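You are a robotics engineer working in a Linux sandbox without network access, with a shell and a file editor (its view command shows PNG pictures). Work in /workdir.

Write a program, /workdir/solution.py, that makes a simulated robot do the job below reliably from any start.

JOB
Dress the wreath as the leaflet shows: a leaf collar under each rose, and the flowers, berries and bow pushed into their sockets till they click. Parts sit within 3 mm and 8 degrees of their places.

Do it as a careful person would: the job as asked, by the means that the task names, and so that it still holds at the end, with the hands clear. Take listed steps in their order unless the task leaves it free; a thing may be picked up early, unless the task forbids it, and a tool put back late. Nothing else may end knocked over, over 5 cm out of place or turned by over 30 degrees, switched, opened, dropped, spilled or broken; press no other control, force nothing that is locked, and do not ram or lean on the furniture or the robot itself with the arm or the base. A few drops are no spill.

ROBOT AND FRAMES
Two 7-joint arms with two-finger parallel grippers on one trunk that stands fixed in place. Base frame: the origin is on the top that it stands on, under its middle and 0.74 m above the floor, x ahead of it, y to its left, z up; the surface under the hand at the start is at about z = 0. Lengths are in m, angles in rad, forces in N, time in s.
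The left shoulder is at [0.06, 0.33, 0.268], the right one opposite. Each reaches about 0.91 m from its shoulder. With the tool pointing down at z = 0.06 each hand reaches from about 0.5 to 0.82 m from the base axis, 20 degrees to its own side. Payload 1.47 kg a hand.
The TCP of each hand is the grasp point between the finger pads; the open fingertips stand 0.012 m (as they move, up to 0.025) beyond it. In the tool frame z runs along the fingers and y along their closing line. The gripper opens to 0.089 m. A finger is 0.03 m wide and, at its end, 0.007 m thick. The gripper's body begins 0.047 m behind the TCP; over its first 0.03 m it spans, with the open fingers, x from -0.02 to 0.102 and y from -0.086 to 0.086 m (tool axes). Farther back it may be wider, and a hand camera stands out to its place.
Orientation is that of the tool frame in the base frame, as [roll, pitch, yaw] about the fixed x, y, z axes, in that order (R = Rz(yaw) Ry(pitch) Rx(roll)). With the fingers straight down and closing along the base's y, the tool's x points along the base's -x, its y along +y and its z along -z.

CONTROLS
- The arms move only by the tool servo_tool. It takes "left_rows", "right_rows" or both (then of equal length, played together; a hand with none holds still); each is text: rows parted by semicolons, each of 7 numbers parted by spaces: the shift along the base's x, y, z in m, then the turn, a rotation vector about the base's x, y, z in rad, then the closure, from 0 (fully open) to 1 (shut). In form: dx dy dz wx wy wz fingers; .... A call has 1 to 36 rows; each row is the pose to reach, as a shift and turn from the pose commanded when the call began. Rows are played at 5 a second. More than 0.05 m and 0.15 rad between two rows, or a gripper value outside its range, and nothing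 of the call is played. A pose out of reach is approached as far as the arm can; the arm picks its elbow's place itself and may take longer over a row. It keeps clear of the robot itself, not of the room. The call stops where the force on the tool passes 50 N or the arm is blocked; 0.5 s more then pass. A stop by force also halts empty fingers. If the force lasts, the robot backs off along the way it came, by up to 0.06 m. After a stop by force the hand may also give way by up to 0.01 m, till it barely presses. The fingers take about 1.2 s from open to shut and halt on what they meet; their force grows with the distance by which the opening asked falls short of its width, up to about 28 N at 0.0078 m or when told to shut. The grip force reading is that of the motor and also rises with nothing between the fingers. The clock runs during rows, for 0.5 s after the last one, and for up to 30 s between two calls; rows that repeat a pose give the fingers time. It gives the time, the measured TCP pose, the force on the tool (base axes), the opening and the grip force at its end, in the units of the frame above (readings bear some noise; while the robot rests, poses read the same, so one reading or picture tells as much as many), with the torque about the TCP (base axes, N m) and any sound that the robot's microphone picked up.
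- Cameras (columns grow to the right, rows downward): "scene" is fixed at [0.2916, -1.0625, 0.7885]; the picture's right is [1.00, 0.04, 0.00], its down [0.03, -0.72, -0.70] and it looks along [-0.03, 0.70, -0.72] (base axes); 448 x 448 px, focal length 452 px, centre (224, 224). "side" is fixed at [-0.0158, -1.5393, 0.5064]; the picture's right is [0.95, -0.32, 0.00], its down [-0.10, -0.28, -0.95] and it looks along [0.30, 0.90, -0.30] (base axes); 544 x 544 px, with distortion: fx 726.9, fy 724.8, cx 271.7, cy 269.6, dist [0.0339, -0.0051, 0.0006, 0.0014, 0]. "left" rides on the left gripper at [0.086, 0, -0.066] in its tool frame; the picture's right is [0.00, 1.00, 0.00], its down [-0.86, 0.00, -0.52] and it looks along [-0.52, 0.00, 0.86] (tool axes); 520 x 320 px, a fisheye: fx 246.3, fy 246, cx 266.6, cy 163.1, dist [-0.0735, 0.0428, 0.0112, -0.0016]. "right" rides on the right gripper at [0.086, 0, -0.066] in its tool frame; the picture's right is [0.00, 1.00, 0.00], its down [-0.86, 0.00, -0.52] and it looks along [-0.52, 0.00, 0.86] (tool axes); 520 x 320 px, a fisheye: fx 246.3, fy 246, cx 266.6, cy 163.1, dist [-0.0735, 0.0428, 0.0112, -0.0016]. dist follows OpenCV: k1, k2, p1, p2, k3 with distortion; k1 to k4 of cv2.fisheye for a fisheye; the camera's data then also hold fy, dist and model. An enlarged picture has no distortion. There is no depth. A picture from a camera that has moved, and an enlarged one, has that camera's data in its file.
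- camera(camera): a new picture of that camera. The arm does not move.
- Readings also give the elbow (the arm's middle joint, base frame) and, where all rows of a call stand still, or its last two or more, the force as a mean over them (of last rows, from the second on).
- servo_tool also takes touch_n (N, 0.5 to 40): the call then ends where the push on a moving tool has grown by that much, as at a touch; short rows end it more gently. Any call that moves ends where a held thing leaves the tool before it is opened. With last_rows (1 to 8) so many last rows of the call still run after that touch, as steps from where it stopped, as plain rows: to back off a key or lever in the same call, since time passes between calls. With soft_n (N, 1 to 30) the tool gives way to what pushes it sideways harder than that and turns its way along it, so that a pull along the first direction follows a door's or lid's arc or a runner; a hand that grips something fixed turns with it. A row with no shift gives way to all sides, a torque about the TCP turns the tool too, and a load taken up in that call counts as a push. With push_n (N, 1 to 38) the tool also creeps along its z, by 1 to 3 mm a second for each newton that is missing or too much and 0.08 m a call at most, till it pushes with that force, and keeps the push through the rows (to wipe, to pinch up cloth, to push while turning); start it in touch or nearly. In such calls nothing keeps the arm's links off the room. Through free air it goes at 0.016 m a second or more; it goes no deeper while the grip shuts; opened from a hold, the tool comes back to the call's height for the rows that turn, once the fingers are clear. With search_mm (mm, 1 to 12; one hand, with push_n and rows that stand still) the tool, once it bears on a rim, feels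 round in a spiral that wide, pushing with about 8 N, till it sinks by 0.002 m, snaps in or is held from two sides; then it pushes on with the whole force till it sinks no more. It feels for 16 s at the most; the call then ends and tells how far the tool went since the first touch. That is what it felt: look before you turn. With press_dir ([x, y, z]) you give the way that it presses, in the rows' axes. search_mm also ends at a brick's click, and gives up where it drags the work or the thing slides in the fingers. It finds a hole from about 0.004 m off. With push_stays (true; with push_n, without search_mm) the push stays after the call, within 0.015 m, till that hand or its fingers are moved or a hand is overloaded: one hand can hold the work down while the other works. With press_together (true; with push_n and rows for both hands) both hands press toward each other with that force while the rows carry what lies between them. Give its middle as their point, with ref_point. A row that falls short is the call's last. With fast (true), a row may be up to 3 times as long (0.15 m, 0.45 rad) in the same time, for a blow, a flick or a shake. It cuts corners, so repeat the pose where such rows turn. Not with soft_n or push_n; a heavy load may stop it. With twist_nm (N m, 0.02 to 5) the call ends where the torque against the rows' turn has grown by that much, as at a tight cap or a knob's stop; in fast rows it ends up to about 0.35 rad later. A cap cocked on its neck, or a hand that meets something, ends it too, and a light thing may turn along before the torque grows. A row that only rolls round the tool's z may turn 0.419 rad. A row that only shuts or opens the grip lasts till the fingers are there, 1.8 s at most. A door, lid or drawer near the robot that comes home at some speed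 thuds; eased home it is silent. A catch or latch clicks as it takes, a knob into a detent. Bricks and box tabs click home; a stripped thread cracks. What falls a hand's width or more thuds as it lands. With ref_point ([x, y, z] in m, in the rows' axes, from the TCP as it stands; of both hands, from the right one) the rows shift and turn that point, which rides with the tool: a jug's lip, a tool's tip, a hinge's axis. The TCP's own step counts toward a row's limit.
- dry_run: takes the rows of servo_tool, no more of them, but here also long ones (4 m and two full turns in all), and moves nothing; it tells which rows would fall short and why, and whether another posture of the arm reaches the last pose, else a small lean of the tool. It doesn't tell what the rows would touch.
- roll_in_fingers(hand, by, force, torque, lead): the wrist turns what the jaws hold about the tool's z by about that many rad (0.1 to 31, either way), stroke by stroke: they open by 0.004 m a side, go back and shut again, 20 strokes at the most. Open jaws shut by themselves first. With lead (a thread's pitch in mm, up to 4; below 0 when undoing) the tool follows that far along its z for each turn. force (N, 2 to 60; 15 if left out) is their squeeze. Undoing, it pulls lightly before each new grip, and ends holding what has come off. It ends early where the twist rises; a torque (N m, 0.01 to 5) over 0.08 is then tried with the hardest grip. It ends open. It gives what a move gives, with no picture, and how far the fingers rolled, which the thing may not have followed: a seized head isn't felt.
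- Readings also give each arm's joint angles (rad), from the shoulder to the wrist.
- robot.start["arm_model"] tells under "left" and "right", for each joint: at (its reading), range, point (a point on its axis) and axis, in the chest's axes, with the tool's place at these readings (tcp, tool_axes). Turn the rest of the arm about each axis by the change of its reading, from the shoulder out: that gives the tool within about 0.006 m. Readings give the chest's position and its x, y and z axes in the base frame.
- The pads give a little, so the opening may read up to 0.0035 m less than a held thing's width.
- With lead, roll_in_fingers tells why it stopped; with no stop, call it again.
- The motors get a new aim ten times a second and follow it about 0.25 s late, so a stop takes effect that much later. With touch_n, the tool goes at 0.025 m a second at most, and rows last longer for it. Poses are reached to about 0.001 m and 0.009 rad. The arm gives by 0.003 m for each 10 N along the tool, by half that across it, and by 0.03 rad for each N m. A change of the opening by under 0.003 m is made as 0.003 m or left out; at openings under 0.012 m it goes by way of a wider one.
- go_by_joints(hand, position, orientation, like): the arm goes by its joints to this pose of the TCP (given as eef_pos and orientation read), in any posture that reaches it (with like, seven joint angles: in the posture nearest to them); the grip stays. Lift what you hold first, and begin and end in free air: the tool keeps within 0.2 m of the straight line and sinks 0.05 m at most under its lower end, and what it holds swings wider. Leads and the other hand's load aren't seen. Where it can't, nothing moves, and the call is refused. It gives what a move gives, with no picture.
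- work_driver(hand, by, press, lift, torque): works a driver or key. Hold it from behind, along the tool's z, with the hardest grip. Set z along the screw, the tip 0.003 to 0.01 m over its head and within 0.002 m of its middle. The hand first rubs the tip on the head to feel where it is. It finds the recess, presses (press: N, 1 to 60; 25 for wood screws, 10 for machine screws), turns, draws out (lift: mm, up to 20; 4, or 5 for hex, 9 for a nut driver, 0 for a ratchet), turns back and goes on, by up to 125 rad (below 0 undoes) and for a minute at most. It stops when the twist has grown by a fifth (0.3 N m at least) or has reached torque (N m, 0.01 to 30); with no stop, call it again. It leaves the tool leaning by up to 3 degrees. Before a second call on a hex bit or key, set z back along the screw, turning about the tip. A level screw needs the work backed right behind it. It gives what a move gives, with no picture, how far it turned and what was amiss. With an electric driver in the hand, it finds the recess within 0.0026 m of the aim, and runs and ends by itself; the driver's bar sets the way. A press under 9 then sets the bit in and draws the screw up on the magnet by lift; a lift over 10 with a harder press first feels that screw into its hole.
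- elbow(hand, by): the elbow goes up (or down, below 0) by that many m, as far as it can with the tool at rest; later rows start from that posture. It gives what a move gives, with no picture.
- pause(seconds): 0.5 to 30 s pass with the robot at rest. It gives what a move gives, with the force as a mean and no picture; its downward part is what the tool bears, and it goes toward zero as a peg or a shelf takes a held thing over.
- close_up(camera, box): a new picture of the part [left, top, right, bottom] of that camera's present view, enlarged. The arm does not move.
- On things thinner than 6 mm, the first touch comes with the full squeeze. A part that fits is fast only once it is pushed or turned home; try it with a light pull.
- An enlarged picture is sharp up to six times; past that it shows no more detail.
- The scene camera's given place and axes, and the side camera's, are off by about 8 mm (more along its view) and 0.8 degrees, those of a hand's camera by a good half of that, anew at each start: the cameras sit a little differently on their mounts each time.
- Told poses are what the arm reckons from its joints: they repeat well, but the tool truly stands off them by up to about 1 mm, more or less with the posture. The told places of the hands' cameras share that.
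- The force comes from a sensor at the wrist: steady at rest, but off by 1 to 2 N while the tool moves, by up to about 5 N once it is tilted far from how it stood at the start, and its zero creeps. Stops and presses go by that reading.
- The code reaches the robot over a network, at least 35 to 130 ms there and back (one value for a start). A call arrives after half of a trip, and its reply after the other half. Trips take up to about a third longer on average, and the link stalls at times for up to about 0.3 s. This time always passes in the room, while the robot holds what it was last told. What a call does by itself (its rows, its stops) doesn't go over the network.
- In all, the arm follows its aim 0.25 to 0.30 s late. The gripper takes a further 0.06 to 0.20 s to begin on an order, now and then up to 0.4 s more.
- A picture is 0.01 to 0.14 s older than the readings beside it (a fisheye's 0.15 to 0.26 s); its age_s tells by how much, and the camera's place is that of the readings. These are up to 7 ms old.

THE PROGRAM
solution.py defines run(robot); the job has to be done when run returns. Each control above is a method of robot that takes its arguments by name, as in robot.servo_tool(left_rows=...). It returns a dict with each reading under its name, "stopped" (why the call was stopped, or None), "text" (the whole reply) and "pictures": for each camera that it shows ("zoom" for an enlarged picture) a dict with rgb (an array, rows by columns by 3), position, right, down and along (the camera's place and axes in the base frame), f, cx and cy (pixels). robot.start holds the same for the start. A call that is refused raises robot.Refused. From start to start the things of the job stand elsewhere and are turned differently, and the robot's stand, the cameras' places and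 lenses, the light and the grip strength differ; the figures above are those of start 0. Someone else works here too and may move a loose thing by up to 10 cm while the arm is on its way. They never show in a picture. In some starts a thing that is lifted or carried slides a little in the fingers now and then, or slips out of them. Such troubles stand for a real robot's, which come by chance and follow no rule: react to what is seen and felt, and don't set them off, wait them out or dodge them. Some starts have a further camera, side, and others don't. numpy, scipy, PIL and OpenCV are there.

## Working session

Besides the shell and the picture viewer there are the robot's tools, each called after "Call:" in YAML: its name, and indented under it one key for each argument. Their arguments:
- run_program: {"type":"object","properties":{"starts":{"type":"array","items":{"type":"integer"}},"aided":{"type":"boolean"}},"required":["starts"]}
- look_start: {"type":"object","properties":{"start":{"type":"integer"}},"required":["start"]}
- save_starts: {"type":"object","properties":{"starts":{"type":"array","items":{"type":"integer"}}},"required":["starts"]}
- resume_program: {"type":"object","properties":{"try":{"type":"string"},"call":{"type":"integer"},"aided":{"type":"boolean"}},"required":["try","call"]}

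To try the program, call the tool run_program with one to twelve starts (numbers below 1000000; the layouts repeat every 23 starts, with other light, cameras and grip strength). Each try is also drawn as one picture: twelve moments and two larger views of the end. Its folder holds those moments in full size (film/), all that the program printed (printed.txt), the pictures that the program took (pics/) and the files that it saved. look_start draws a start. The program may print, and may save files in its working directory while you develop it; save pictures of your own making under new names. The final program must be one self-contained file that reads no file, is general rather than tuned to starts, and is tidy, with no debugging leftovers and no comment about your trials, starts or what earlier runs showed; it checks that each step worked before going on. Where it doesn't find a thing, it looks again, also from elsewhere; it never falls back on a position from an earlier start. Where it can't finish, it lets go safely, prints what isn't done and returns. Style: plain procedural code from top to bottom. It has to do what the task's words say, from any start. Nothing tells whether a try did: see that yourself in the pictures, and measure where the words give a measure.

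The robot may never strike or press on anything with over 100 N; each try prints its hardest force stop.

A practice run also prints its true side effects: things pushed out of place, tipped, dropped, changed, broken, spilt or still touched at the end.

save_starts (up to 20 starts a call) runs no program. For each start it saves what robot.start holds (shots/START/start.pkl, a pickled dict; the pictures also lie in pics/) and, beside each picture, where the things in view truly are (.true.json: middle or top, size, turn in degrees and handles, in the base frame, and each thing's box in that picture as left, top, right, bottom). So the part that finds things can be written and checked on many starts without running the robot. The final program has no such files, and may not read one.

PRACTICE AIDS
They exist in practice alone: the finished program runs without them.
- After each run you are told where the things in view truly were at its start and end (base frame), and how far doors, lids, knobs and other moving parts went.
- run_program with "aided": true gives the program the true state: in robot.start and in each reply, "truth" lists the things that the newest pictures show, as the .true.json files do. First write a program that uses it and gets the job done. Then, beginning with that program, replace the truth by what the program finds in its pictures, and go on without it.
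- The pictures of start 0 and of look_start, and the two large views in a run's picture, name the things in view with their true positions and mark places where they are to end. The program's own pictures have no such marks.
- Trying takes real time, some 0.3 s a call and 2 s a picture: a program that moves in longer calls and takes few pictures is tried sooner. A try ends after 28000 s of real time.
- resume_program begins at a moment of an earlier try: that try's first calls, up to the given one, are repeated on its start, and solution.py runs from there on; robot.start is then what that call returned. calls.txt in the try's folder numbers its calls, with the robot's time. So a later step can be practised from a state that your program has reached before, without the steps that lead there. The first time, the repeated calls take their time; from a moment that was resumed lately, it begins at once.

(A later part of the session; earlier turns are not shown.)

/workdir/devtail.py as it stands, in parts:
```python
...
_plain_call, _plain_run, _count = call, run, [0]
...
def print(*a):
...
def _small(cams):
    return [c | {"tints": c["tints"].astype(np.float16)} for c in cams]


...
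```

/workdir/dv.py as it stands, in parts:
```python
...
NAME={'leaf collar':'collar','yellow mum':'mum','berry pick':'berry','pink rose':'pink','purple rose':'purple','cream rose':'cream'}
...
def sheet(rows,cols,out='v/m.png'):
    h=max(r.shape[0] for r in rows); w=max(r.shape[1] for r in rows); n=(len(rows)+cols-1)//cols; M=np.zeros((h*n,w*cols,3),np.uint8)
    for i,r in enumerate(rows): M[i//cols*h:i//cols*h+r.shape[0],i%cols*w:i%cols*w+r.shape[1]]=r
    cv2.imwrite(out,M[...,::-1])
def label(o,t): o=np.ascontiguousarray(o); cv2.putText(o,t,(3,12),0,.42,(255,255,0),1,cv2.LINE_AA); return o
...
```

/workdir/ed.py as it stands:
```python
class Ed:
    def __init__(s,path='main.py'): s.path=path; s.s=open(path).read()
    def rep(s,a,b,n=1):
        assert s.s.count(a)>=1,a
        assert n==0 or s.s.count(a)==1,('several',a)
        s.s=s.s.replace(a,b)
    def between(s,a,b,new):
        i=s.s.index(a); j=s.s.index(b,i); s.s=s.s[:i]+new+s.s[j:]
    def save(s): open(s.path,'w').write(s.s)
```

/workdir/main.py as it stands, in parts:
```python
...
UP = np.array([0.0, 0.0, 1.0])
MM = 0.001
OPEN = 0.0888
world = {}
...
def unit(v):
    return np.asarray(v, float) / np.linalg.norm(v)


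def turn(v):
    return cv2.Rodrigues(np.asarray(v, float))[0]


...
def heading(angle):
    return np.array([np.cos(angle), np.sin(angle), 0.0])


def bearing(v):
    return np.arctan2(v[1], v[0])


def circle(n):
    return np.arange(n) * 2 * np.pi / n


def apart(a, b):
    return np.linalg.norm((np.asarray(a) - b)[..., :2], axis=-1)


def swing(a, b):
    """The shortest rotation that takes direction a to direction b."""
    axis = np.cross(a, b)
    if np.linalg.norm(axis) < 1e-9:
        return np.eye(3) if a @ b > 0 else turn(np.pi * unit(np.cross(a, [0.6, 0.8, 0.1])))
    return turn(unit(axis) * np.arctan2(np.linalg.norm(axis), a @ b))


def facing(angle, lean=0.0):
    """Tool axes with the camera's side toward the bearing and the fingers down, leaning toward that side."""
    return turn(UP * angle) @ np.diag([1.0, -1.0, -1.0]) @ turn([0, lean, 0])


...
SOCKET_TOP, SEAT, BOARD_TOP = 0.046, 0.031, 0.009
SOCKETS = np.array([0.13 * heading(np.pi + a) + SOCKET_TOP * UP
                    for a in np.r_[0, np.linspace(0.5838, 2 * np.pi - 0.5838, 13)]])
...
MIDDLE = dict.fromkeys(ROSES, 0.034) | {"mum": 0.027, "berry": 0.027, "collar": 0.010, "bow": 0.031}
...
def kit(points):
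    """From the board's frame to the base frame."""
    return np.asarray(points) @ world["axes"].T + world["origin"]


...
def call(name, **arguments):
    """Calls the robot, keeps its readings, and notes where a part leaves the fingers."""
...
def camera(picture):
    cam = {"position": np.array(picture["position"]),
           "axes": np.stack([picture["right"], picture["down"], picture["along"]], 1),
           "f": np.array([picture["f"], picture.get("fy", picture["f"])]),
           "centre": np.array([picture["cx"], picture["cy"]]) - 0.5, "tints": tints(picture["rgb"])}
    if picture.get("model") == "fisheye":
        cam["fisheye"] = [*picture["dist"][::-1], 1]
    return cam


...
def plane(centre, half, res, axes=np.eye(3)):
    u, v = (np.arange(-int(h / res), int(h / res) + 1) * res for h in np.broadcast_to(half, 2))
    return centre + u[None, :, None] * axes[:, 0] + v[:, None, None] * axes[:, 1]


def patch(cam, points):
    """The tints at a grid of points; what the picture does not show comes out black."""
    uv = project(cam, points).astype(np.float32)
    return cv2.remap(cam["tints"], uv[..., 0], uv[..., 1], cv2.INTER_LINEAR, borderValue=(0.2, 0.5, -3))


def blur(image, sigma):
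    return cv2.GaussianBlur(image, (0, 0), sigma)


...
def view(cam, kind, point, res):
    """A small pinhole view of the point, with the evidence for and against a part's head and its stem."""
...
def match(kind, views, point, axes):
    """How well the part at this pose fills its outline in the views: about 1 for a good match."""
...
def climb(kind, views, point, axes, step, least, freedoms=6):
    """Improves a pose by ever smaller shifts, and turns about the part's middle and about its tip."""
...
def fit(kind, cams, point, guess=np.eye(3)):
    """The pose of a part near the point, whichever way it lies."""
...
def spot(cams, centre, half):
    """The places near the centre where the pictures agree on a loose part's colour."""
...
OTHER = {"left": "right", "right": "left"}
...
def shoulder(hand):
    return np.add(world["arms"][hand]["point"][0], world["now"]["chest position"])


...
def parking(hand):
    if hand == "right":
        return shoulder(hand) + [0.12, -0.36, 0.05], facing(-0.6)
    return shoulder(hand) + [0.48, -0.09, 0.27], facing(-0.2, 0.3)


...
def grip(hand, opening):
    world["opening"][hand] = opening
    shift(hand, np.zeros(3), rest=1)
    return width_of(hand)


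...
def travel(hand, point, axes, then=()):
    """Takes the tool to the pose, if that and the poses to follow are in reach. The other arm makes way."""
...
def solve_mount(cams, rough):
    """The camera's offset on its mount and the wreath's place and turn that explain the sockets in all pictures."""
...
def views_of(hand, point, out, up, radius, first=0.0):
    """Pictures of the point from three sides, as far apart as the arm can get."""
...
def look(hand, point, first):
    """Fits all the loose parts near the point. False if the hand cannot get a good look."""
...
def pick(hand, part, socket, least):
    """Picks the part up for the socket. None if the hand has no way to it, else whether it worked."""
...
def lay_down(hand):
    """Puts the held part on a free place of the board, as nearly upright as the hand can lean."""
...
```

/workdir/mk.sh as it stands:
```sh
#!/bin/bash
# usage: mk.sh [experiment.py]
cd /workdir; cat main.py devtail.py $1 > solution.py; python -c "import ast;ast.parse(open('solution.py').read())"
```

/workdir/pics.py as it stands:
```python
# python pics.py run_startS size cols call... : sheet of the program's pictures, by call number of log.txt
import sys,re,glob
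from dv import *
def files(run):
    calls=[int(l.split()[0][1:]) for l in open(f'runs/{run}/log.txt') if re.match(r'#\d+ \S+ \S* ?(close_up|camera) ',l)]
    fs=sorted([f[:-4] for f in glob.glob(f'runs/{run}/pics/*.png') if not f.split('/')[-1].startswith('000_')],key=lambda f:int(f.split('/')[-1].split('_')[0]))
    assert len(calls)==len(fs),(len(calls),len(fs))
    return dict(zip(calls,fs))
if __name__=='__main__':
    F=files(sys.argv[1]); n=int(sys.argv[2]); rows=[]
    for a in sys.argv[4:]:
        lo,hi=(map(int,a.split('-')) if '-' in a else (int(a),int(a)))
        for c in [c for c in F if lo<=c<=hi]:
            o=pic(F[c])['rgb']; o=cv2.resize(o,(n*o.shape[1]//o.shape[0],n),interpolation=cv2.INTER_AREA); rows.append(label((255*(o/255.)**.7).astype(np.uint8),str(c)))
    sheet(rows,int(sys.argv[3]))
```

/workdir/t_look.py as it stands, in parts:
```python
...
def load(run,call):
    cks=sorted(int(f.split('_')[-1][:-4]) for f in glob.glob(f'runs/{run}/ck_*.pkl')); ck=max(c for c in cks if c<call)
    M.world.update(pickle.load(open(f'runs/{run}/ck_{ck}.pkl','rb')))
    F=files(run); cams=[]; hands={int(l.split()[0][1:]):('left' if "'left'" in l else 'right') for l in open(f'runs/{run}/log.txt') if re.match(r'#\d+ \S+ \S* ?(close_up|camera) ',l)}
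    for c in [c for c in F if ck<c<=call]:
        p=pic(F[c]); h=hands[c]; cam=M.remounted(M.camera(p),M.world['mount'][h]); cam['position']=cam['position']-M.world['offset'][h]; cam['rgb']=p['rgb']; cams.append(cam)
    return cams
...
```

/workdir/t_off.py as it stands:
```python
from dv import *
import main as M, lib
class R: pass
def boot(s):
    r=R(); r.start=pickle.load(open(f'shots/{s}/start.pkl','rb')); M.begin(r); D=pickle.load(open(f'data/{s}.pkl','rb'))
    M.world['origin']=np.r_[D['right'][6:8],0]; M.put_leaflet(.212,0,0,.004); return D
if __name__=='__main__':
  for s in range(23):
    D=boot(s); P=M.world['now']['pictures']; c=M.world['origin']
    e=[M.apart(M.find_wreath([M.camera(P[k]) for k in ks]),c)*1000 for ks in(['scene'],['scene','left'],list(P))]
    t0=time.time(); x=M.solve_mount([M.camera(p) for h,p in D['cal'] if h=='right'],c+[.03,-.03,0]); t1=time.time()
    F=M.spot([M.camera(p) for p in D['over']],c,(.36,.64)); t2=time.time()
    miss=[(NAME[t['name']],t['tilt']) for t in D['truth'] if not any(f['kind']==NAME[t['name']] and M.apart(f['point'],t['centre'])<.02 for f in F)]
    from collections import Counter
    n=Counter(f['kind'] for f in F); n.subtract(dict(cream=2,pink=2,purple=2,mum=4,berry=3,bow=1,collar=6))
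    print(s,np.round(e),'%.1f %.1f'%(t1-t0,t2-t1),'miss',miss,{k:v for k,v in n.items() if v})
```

View /workdir/v/m.png

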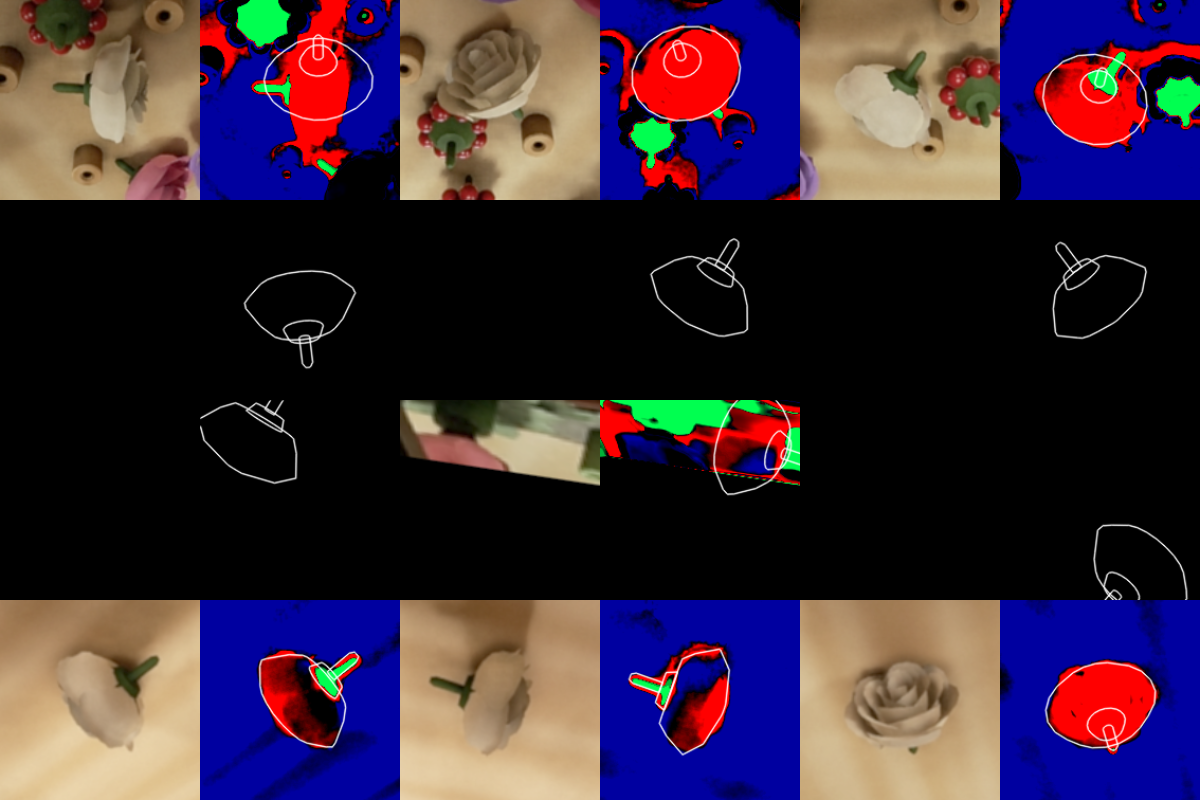

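```bash
cd /workdir && cat > e2.py <<'EOF'
from ed import Ed
e=Ed()
e.rep('''    petals = cv2.erode(blur(abs(light - blur(light, 0.0015 / res)) * plain, 0.0015 / res), box)
''','''    smooth = blur(light * plain, 0.0015 / res) / (blur(plain, 0.0015 / res) + 1e-6)
    petals = cv2.erode(blur(abs(light - smooth) * plain, 0.0015 / res), box)
''')
e.between('def fit(kind','def spot(','''def fit(kind, cams, point):
    """The pose of a part near the point, whichever way it lies."""
    tilts = (0.3, 0.6) if kind == "collar" else (0.5, 0.95, 1.45, 1.9, 2.4)
    leans = [np.eye(3), turn([np.pi, 0, 0])] + [turn(heading(a) * tilt) for tilt in tilts for a in circle(10)]
    spins = {"bow": circle(12), "collar": circle(3) / 10}.get(kind, [0])
    freedoms, views = 5 + (len(spins) > 1), [view(cam, kind, point, MM) for cam in cams]
    starts = [lean @ turn(UP * spin) for lean in leans for spin in spins]
    fits = [(match(kind, views, point, axes), point, axes) for axes in starts]
    for keep, step, least, free in ((52, 0.004, 0.004, 3), (6, 0.004, 0.001, freedoms)):
        fits = [climb(kind, views, p, axes, step, least, free) for _, p, axes in sorted(fits, key=lambda f: -f[0])[:keep]]
    _, point, axes = max(fits, key=lambda f: f[0])
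    views = [view(cam, kind, point, 0.5 * MM) for cam in cams]
    score, point, axes = climb(kind, views, point, axes, 0.001, 0.0001, freedoms)
    return {"kind": kind, "point": point, "axes": axes, "score": score}


''')
e.rep("return score > 0.25 and apart","return score > 0.15 and apart")
e.save()
EOF
python e2.py; time python t_look.py 022_start2:294:cream:336:-587:40 022_start2:532:cream:343:-590:34 022_start2:584:cream:343:-590:34 022_start0:467:cream:320:35:28 022_start2:824:bow:319:25:34 022_start0:252:collar:346:39:12 022_start0:231:collar:143:172:12
cat > exp_drop.py <<'EOF'


def drop_test(path, plan):
    def run(robot):
        world.update(_pickle.load(open("/workdir/runs/" + path, "rb")), robot=robot)
        world["now"].update(robot.start)
        _count[0] = int(path.split("_")[-1][:-4])
        rng = np.random.default_rng(_count[0] + len(plan))
        def record(tag, point):
            cams = views_of("right", np.r_[point[:2], 0.03], 0.14, 0.19, 0.13, rng.uniform(0, 0.5))
            truth = call("camera", camera="scene").get("truth")
            _pickle.dump((tag, point, _small(cams), truth, world["done"], world["origin"], world["axes"]), open("drop_%d.pkl" % _count[0], "wb"))
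            print("recorded", tag)
        for kind, socket, aside, height, tilt in plan:
            loose = [p for p in world["parts"] if p["kind"] == kind and apart(p["point"], world["origin"]) > 0.2]
            if not loose:
                continue
            part = min(loose, key=lambda p: apart(p["point"], kit([0, 0.1, 0])))
            look("right", part["point"], 0)
            near = [p for p in world["parts"] if p["kind"] == kind and apart(p["point"], part["point"]) < 0.04]
            if not near or not pick("right", near[0], 6, 0.001):
                continue
            target = kit(SOCKETS[socket] + np.r_[aside, height] * MM) + MIDDLE[kind] * UP
            tool = facing(bearing(target - shoulder("right")), tilt)
            if travel("right", target - tool @ world["held"]["right"]["point"], tool):
                world["held"]["right"] = None
                grip("right", OPEN)
                call("pause", seconds=2)
                record(kind, target)
            else:
                lay_down("right")
        for hand in OTHER:
            travel(hand, *parking(hand))
    return run
EOF
cat exp_drop.py > x.py; cat >> x.py <<'EOF'
run = drop_test("022_start2/ck_57.pkl", [("collar", 4, (8, 3), 5, 0), ("collar", 7, (0, 22), 45, 0), ("collar", 10, (-20, 10), 45, 0.2), ("collar", 2, (0, -22), 45, 0), ("collar", 12, (4, 0), 45, 0.1), ("collar", 0, (35, 0), 45, 0.1),
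   ("cream", 5, (5, 5), 50, 0), ("cream", 13, (8, -4), 8, 0), ("pink", 8, (-20, 0), 50, 0), ("purple", 1, (0, 10), 50, 0.3), ("bow", 9, (0, 0), 50, 0.2)])
EOF
./mk.sh x.py; ls runs/022_start2/ck_* | tr '\n' ' '
```

```text
cream [ 345.8 -593.2   33.8] 81deg 0.91
cream [ 345.9 -593.5   35. ] 79deg 0.87
cream [ 346.  -591.8   35.1] 80deg 0.86
cream [329.6  31.5  31.8] 83deg 0.57
bow [317.3  30.7  38.6] 23deg 1.40
collar [346.1  38.5  18.9] 0deg 0.98
collar [143.4 172.8  15.9] 11deg 1.02
runs/022_start2/ck_1042.pkl runs/022_start2/ck_1086.pkl runs/022_start2/ck_1128.pkl runs/022_start2/ck_1153.pkl runs/022_start2/ck_1201.pkl runs/022_start2/ck_121.pkl runs/022_start2/ck_1240.pkl runs/022_start2/ck_1263.pkl runs/022_start2/ck_151.pkl runs/022_start2/ck_164.pkl runs/022_start2/ck_198.pkl runs/022_start2/ck_206.pkl runs/022_start2/ck_240.pkl runs/022_start2/ck_273.pkl runs/022_start2/ck_285.pkl runs/022_start2/ck_305.pkl runs/022_start2/ck_315.pkl runs/022_start2/ck_320.pkl runs/022_start2/ck_371.pkl runs/022_start2/ck_422.pkl runs/022_start2/ck_467.pkl runs/022_start2/ck_522.pkl runs/022_start2/ck_57.pkl runs/022_start2/ck_575.pkl runs/022_start2/ck_595.pkl runs/022_start2/ck_609.pkl runs/022_start2/ck_651.pkl runs/022_start2/ck_702.pkl runs/022_start2/ck_814.pkl runs/022_start2/ck_838.pkl runs/022_start2/ck_87.pkl runs/022_start2/ck_880.pkl runs/022_start2/ck_922.pkl runs/022_start2/ck_953.pkl runs/022_start2/ck_999.pkl 
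real	0m6.889s
user	0m6.938s
sys	0m0.124s
```

Call:
resume_program:
  try: "022_start2"
  call: 57
  aided: true

```text
start 2: the program ran to its end; ended at 548 s after 297 calls; force stops 0; side effects: none; picture: runs/023_start2/film.png
truly, at the start (base frame, m): leaf collar middle [0.203, 0.026, 0.016], turned -5.0 degrees; leaf collar middle [0.188, 0.156, 0.016], turned 22.0 degrees; leaf collar middle [0.317, 0.012, 0.016], turned -137.0 degrees; leaf collar middle [0.313, 0.162, 0.016], turned 53.0 degrees; leaf collar middle [0.45, 0.019, 0.016], turned -150.0 degrees; leaf collar middle [0.471, 0.209, 0.016], turned 22.0 degrees; yellow mum middle [0.19, -0.07, 0.031], turned -90.0 degrees; purple rose middle [0.522, -0.503, 0.023], turned -149.0 degrees; berry pick middle [0.341, -0.547, 0.031], turned 75.0 degrees; pink rose middle [0.465, -0.575, 0.034], turned -90.0 degrees; yellow mum middle [0.47, -0.07, 0.031], turned -90.0 degrees; cream rose middle [0.491, -0.686, 0.032], turned -90.0 degrees; berry pick middle [0.308, -0.503, 0.031], turned -87.0 degrees; cream rose middle [0.336, -0.587, 0.032], turned -117.0 degrees; yellow mum middle [0.191, -0.443, 0.029], turned 82.0 degrees; pink rose middle [0.321, -0.663, 0.025], turned -62.0 degrees
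truly, at the end (base frame, m): leaf collar middle [0.268, -0.13, 0.05], turned 23.0 degrees; leaf collar middle [0.188, 0.156, 0.016], turned 22.0 degrees; leaf collar middle [0.347, -0.091, 0.039], turned 71.0 degrees; leaf collar middle [0.329, 0.031, 0.016], turned 56.0 degrees; leaf collar middle [0.26, -0.379, 0.037], turned -7.0 degrees; leaf collar middle [0.471, 0.209, 0.016], turned 22.0 degrees; yellow mum middle [0.19, -0.07, 0.031], turned -90.0 degrees; purple rose middle [0.429, 0.092, 0.032], turned -142.0 degrees; berry pick middle [0.341, -0.547, 0.031], turned 75.0 degrees; pink rose middle [0.428, -0.186, 0.052], turned 70.0 degrees; yellow mum middle [0.47, -0.07, 0.031], turned -90.0 degrees; cream rose middle [0.491, -0.686, 0.032], turned -90.0 degrees; berry pick middle [0.308, -0.503, 0.031], turned -87.0 degrees; cream rose middle [0.284, -0.219, 0.032], turned 125.0 degrees; yellow mum middle [0.191, -0.443, 0.029], turned 82.0 degrees; pink rose middle [0.321, -0.663, 0.025], turned -62.0 degrees
```

```bash
cd /workdir && grep -v "check\|reached\|width" runs/023_start2/out.txt | cut -c1-160; cat > t_drop.py <<'EOF'
from dv import *
import main as M
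def rgb_of(t):
    a,b,l=cv2.split(t.astype(np.float32)+np.float32([-.19,-.36,5.0])); g=l+(a-b)/3
    return (255*(np.clip(np.exp(np.dstack([g-a,g,g+b]))-8,0,255)/255)**.7).astype(np.uint8)
def loadd(f):
    tag,point,cams,truth,done,o,ax=pickle.load(open(f,'rb'))
    run=f.split('/')[1]; ck=sorted(glob.glob(f'runs/{run}/ck_*.pkl'))[0]; M.world.update(pickle.load(open(ck,'rb')))
    M.world['done']=done
    return tag,point,[c|{'tints':c['tints'].astype(np.float32)} for c in cams],truth
def drops(run): return sorted(glob.glob(f'runs/{run}/drop_*.pkl'),key=lambda f:int(f.split('_')[-1][:-4]))
if __name__=='__main__':
    rows=[]
    for f in drops(sys.argv[1]):
        tag,point,cams,truth=loadd(f)
        t=min([t for t in truth if NAME.get(t['name'],'bow')==tag] or [None],key=lambda t:M.apart(t['centre'],point) if t else 0)
        print(f,tag,point.round(3),t and (t['centre'],t['tilt']))
        for c in cams[:2]: rows.append(label(cv2.resize(rgb_of(c['tints']),(300,300),interpolation=cv2.INTER_AREA),tag))
    sheet(rows,4)
EOF
python t_drop.py 023_start2
```

```text
#66    look right ['collar [317.7  11.8   5.8] 180deg 1.07']
#75    look right ['collar [317.5  11.7   5.8] 180deg 1.07', 'collar [203.4  25.5  18.5] 0deg 0.89', 'collar [203.3  25.6   5.4] 180deg 0.97']
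#84    look right ['collar [317.5  11.7  18.6] 0deg 0.98', 'collar [203.1  25.5  18.3] 0deg 0.90']
#87    grasp lean 0 askew 0 room 5.6
#109 recorded collar
#118    look right ['mum [470.2 -70.   37.7] 4deg 1.07', 'collar [450.3  18.6  19. ] 1deg 1.01']
#122    grasp lean 1 askew 0 room 5.8
#143 recorded collar
#153    look right ['mum [190.1 -70.2  37.5] 7deg 1.01', 'collar [203.4  25.7  18.7] 1deg 0.83']
#156    grasp lean 1 askew 0 room 5.6
#178 recorded collar
#188    look right ['collar [313.5 161.7  19. ] 0deg 1.01']
#191    grasp lean 0 askew 0 room 6.0
#202    laid down, lean 0, tilt 0, height -0.3
#216    look right ['mum [ 440.2 -455.3   36.1] 4deg 0.93']
#225    look right ['cream [ 345.5 -593.7   33.8] 81deg 0.91', 'pink [ 327.9 -669.2   31.6] 49deg 0.86', 'purple [ 379.9 -655.5   45.2] 3deg 1.11', 'purple [ 38
#228    grasp lean 31 askew 50 room 2.3
#252 recorded cream
#262    look right ['pink [ 464.6 -575.4   45. ] 1deg 1.05', 'purple [ 379.9 -655.8   45.6] 1deg 0.79', 'purple [ 521.7 -503.4   34. ] 5deg 1.11']
#265    grasp lean 1 askew 0 room 23.8
#285 recorded pink
#294    look right ['purple [ 521.9 -503.7   34.4] 2deg 1.12', 'mum [ 439.4 -455.5   35.9] 0deg 1.11']
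#297    grasp lean 2 askew 0 room 9.4
#310    laid down, lean 0, tilt 0, height -0.1
#324    look right ['cream [ 184.1 -604.4   -2.3] 143deg 0.47', 'berry [ 220.8 -515.1   36.7] 2deg 0.92', 'bow [ 170.  -619.3   36.6] 32deg 1.43']
#327    grasp lean 32 askew 0 room 10.6
#351 recorded bow
runs/023_start2/drop_109.pkl collar [ 0.347 -0.106  0.101] ([0.347, -0.092, 0.04], 46)
runs/023_start2/drop_143.pkl collar [ 0.261 -0.372  0.101] ([0.26, -0.379, 0.037], 40)
runs/023_start2/drop_178.pkl collar [ 0.265 -0.13   0.101] ([0.268, -0.13, 0.05], 25)
runs/023_start2/drop_252.pkl cream [ 0.23  -0.173  0.088] ([0.284, -0.219, 0.032], 180)
runs/023_start2/drop_285.pkl pink [ 0.428 -0.186  0.13 ] ([0.428, -0.186, 0.052], 0)
runs/023_start2/drop_351.pkl bow [ 0.416 -0.142  0.127] None
```

View /workdir/v/m.png

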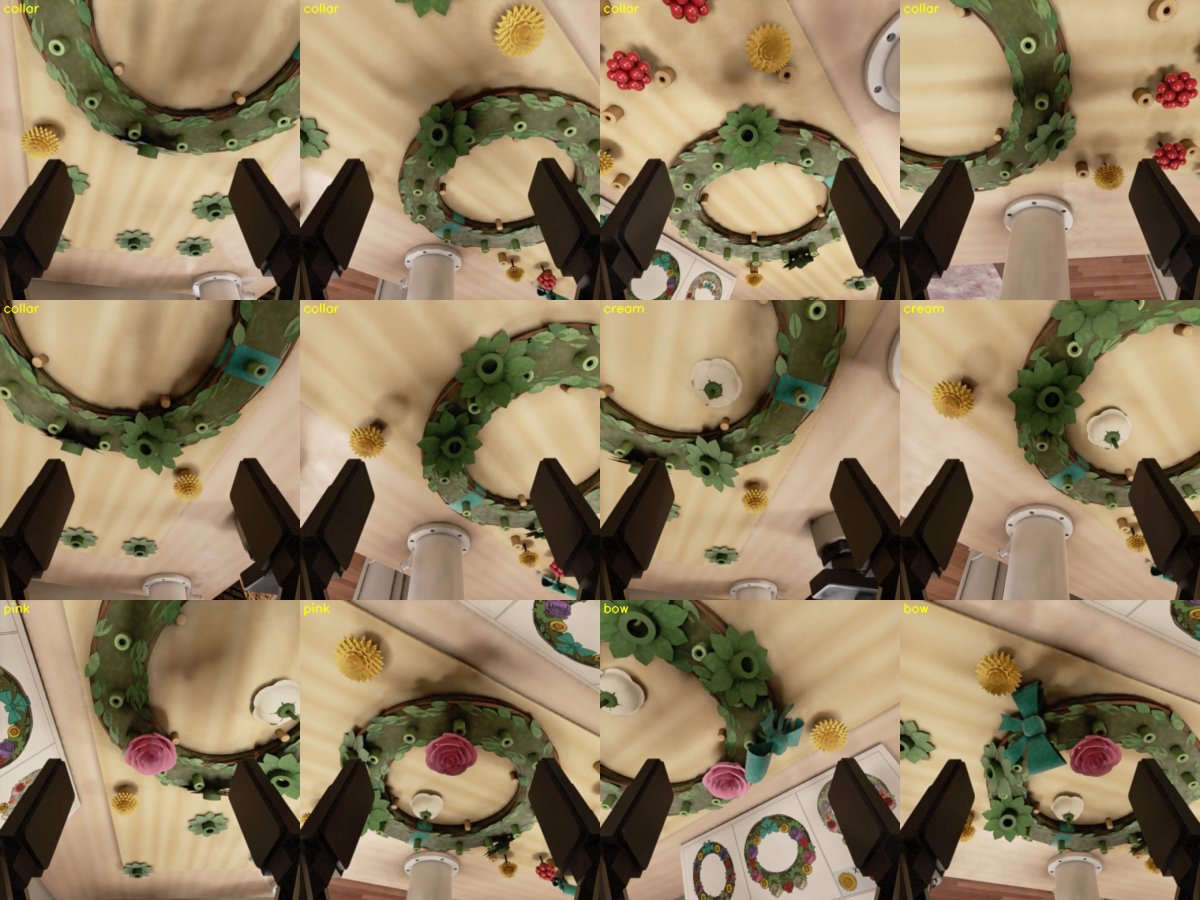

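```bash
cd /workdir; cat > t_d2.py <<'EOF'
from t_drop import *
rows=[]
for f,p in (('109',(.347,-.092,.04)),('143',(.26,-.379,.037)),('178',(.268,-.13,.05))):
    tag,point,cams,truth=loadd(f'runs/023_start2/drop_{f}.pkl'); p=np.array(p)
    for cam in cams[:3 if f=='178' else 2][-2 if f!='109' else -1:]:
        axes = M.swing(cam["axes"][:, 2], M.unit(p - cam["position"])) @ cam["axes"]
        t=M.patch(cam,M.plane(p,.07,.0006,axes)); a,b,l=cv2.split(t)
        cm=lambda x,lo,hi: cv2.applyColorMap(np.uint8(np.clip((x-lo)/(hi-lo),0,1)*255),cv2.COLORMAP_TURBO)[...,::-1]
        rows+=[rgb_of(t),cm(a,0,.7),cm(b,-.5,.3),cm(l,-2,0),cm(a+.17*l,-.1,.45)]
sheet(rows,5)
EOF
python t_d2.py
```

```text
(no output)
```

View /workdir/v/m.png

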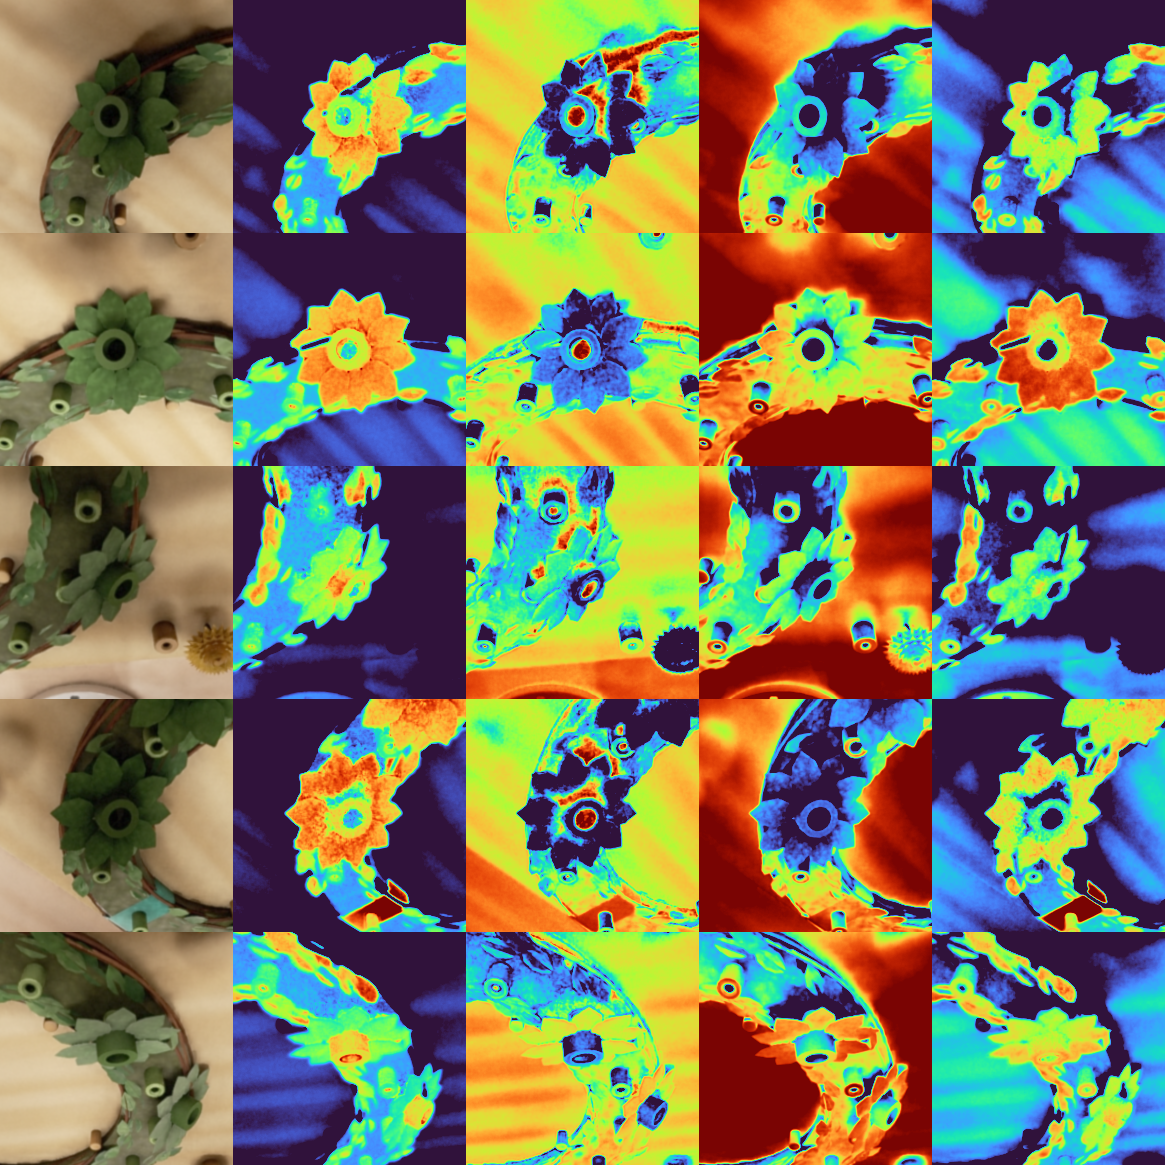

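```bash
cd /workdir && cat > t_moss.py <<'EOF'
from t_off import *
from main import *
rows=[]
for s in range(23):
    D=boot(s); cams=[camera(p) for h,p in D['cal'] if h=='right']; x=solve_mount(cams,world['origin']) if 0 else None
    o=world['origin']; ang=np.arctan2(SOCKETS[1:,1],SOCKETS[1:,0])
    pts=np.array([[o+r*heading(a+d)+SEAT*UP for a in ang[:-1]] for r in (.122,.126,.13,.134) for d in (.17,.21,.25)])
    t=np.concatenate([patch(c,pts).reshape(-1,3) for c in cams]); t=t[t[:,2]>-2.5]
    C=[np.r_[q['centre'][:2],.012] for q in D['truth'] if q['name']=='leaf collar']
    P=np.array([[c+.021*heading(a) for a in circle(40)] for c in C]); u=np.concatenate([patch(camera(p),P).reshape(-1,3) for p in D['tiles']]); u=u[(u[:,2]>-2.5)&(u[:,0]>.1)]
    print(s,'moss a',np.percentile(t[:,0],[10,50,90]).round(2),'pale',np.percentile(t[:,0]-.2*t[:,2],[2,50]).round(2),'collar a',np.percentile(u[:,0],[10,50,90]).round(2))
    if s in (0,5):
        from t_drop import rgb_of
        im=rgb_of(patch(cams[1],plane(o+SEAT*UP,.19,.0007)))
        for r in (.09,.1,.16,.17): cv2.circle(im,(len(im)//2,)*2,int(r/.0007),(255,0,0),1)
        rows.append(im)
sheet(rows,2)
EOF
python t_moss.py
```

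```text
0 moss a [0.08 0.11 0.13] pale [0.23 0.29] collar a [0.34 0.43 0.5 ]
1 moss a [0.08 0.11 0.13] pale [0.2  0.28] collar a [0.31 0.42 0.49]
2 moss a [0.14 0.15 0.17] pale [0.29 0.34] collar a [0.42 0.49 0.55]
3 moss a [0.11 0.14 0.16] pale [0.28 0.34] collar a [0.36 0.48 0.54]
4 moss a [0.1  0.12 0.14] pale [0.19 0.29] collar a [0.35 0.45 0.51]
5 moss a [0.08 0.1  0.12] pale [0.21 0.27] collar a [0.28 0.41 0.48]
6 moss a [0.07 0.1  0.11] pale [0.21 0.26] collar a [0.36 0.42 0.48]
7 moss a [0.1  0.12 0.14] pale [0.22 0.27] collar a [0.36 0.45 0.52]
8 moss a [0.11 0.14 0.15] pale [0.26 0.31] collar a [0.38 0.46 0.53]
9 moss a [0.1  0.12 0.13] pale [0.24 0.29] collar a [0.32 0.43 0.5 ]
10 moss a [0.07 0.09 0.1 ] pale [0.18 0.24] collar a [0.32 0.38 0.43]
11 moss a [0.18 0.2  0.22] pale [0.33 0.39] collar a [0.39 0.51 0.59]
12 moss a [0.06 0.09 0.1 ] pale [0.17 0.23] collar a [0.31 0.37 0.43]
13 moss a [0.12 0.14 0.15] pale [0.25 0.31] collar a [0.38 0.47 0.53]
14 moss a [0.12 0.15 0.17] pale [0.27 0.33] collar a [0.34 0.45 0.52]
15 moss a [0.05 0.07 0.09] pale [0.17 0.22] collar a [0.3  0.37 0.42]
16 moss a [0.05 0.06 0.07] pale [0.14 0.19] collar a [0.26 0.37 0.42]
17 moss a [0.12 0.15 0.16] pale [0.27 0.33] collar a [0.38 0.46 0.51]
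18 moss a [0.07 0.08 0.1 ] pale [0.19 0.24] collar a [0.35 0.41 0.47]
19 moss a [0.11 0.13 0.15] pale [0.25 0.3 ] collar a [0.38 0.46 0.53]
20 moss a [0.11 0.14 0.16] pale [0.26 0.32] collar a [0.39 0.46 0.51]
21 moss a [0.14 0.16 0.17] pale [0.29 0.34] collar a [0.37 0.47 0.55]
22 moss a [0.09 0.13 0.15] pale [0.26 0.32] collar a [0.36 0.44 0.51]
```

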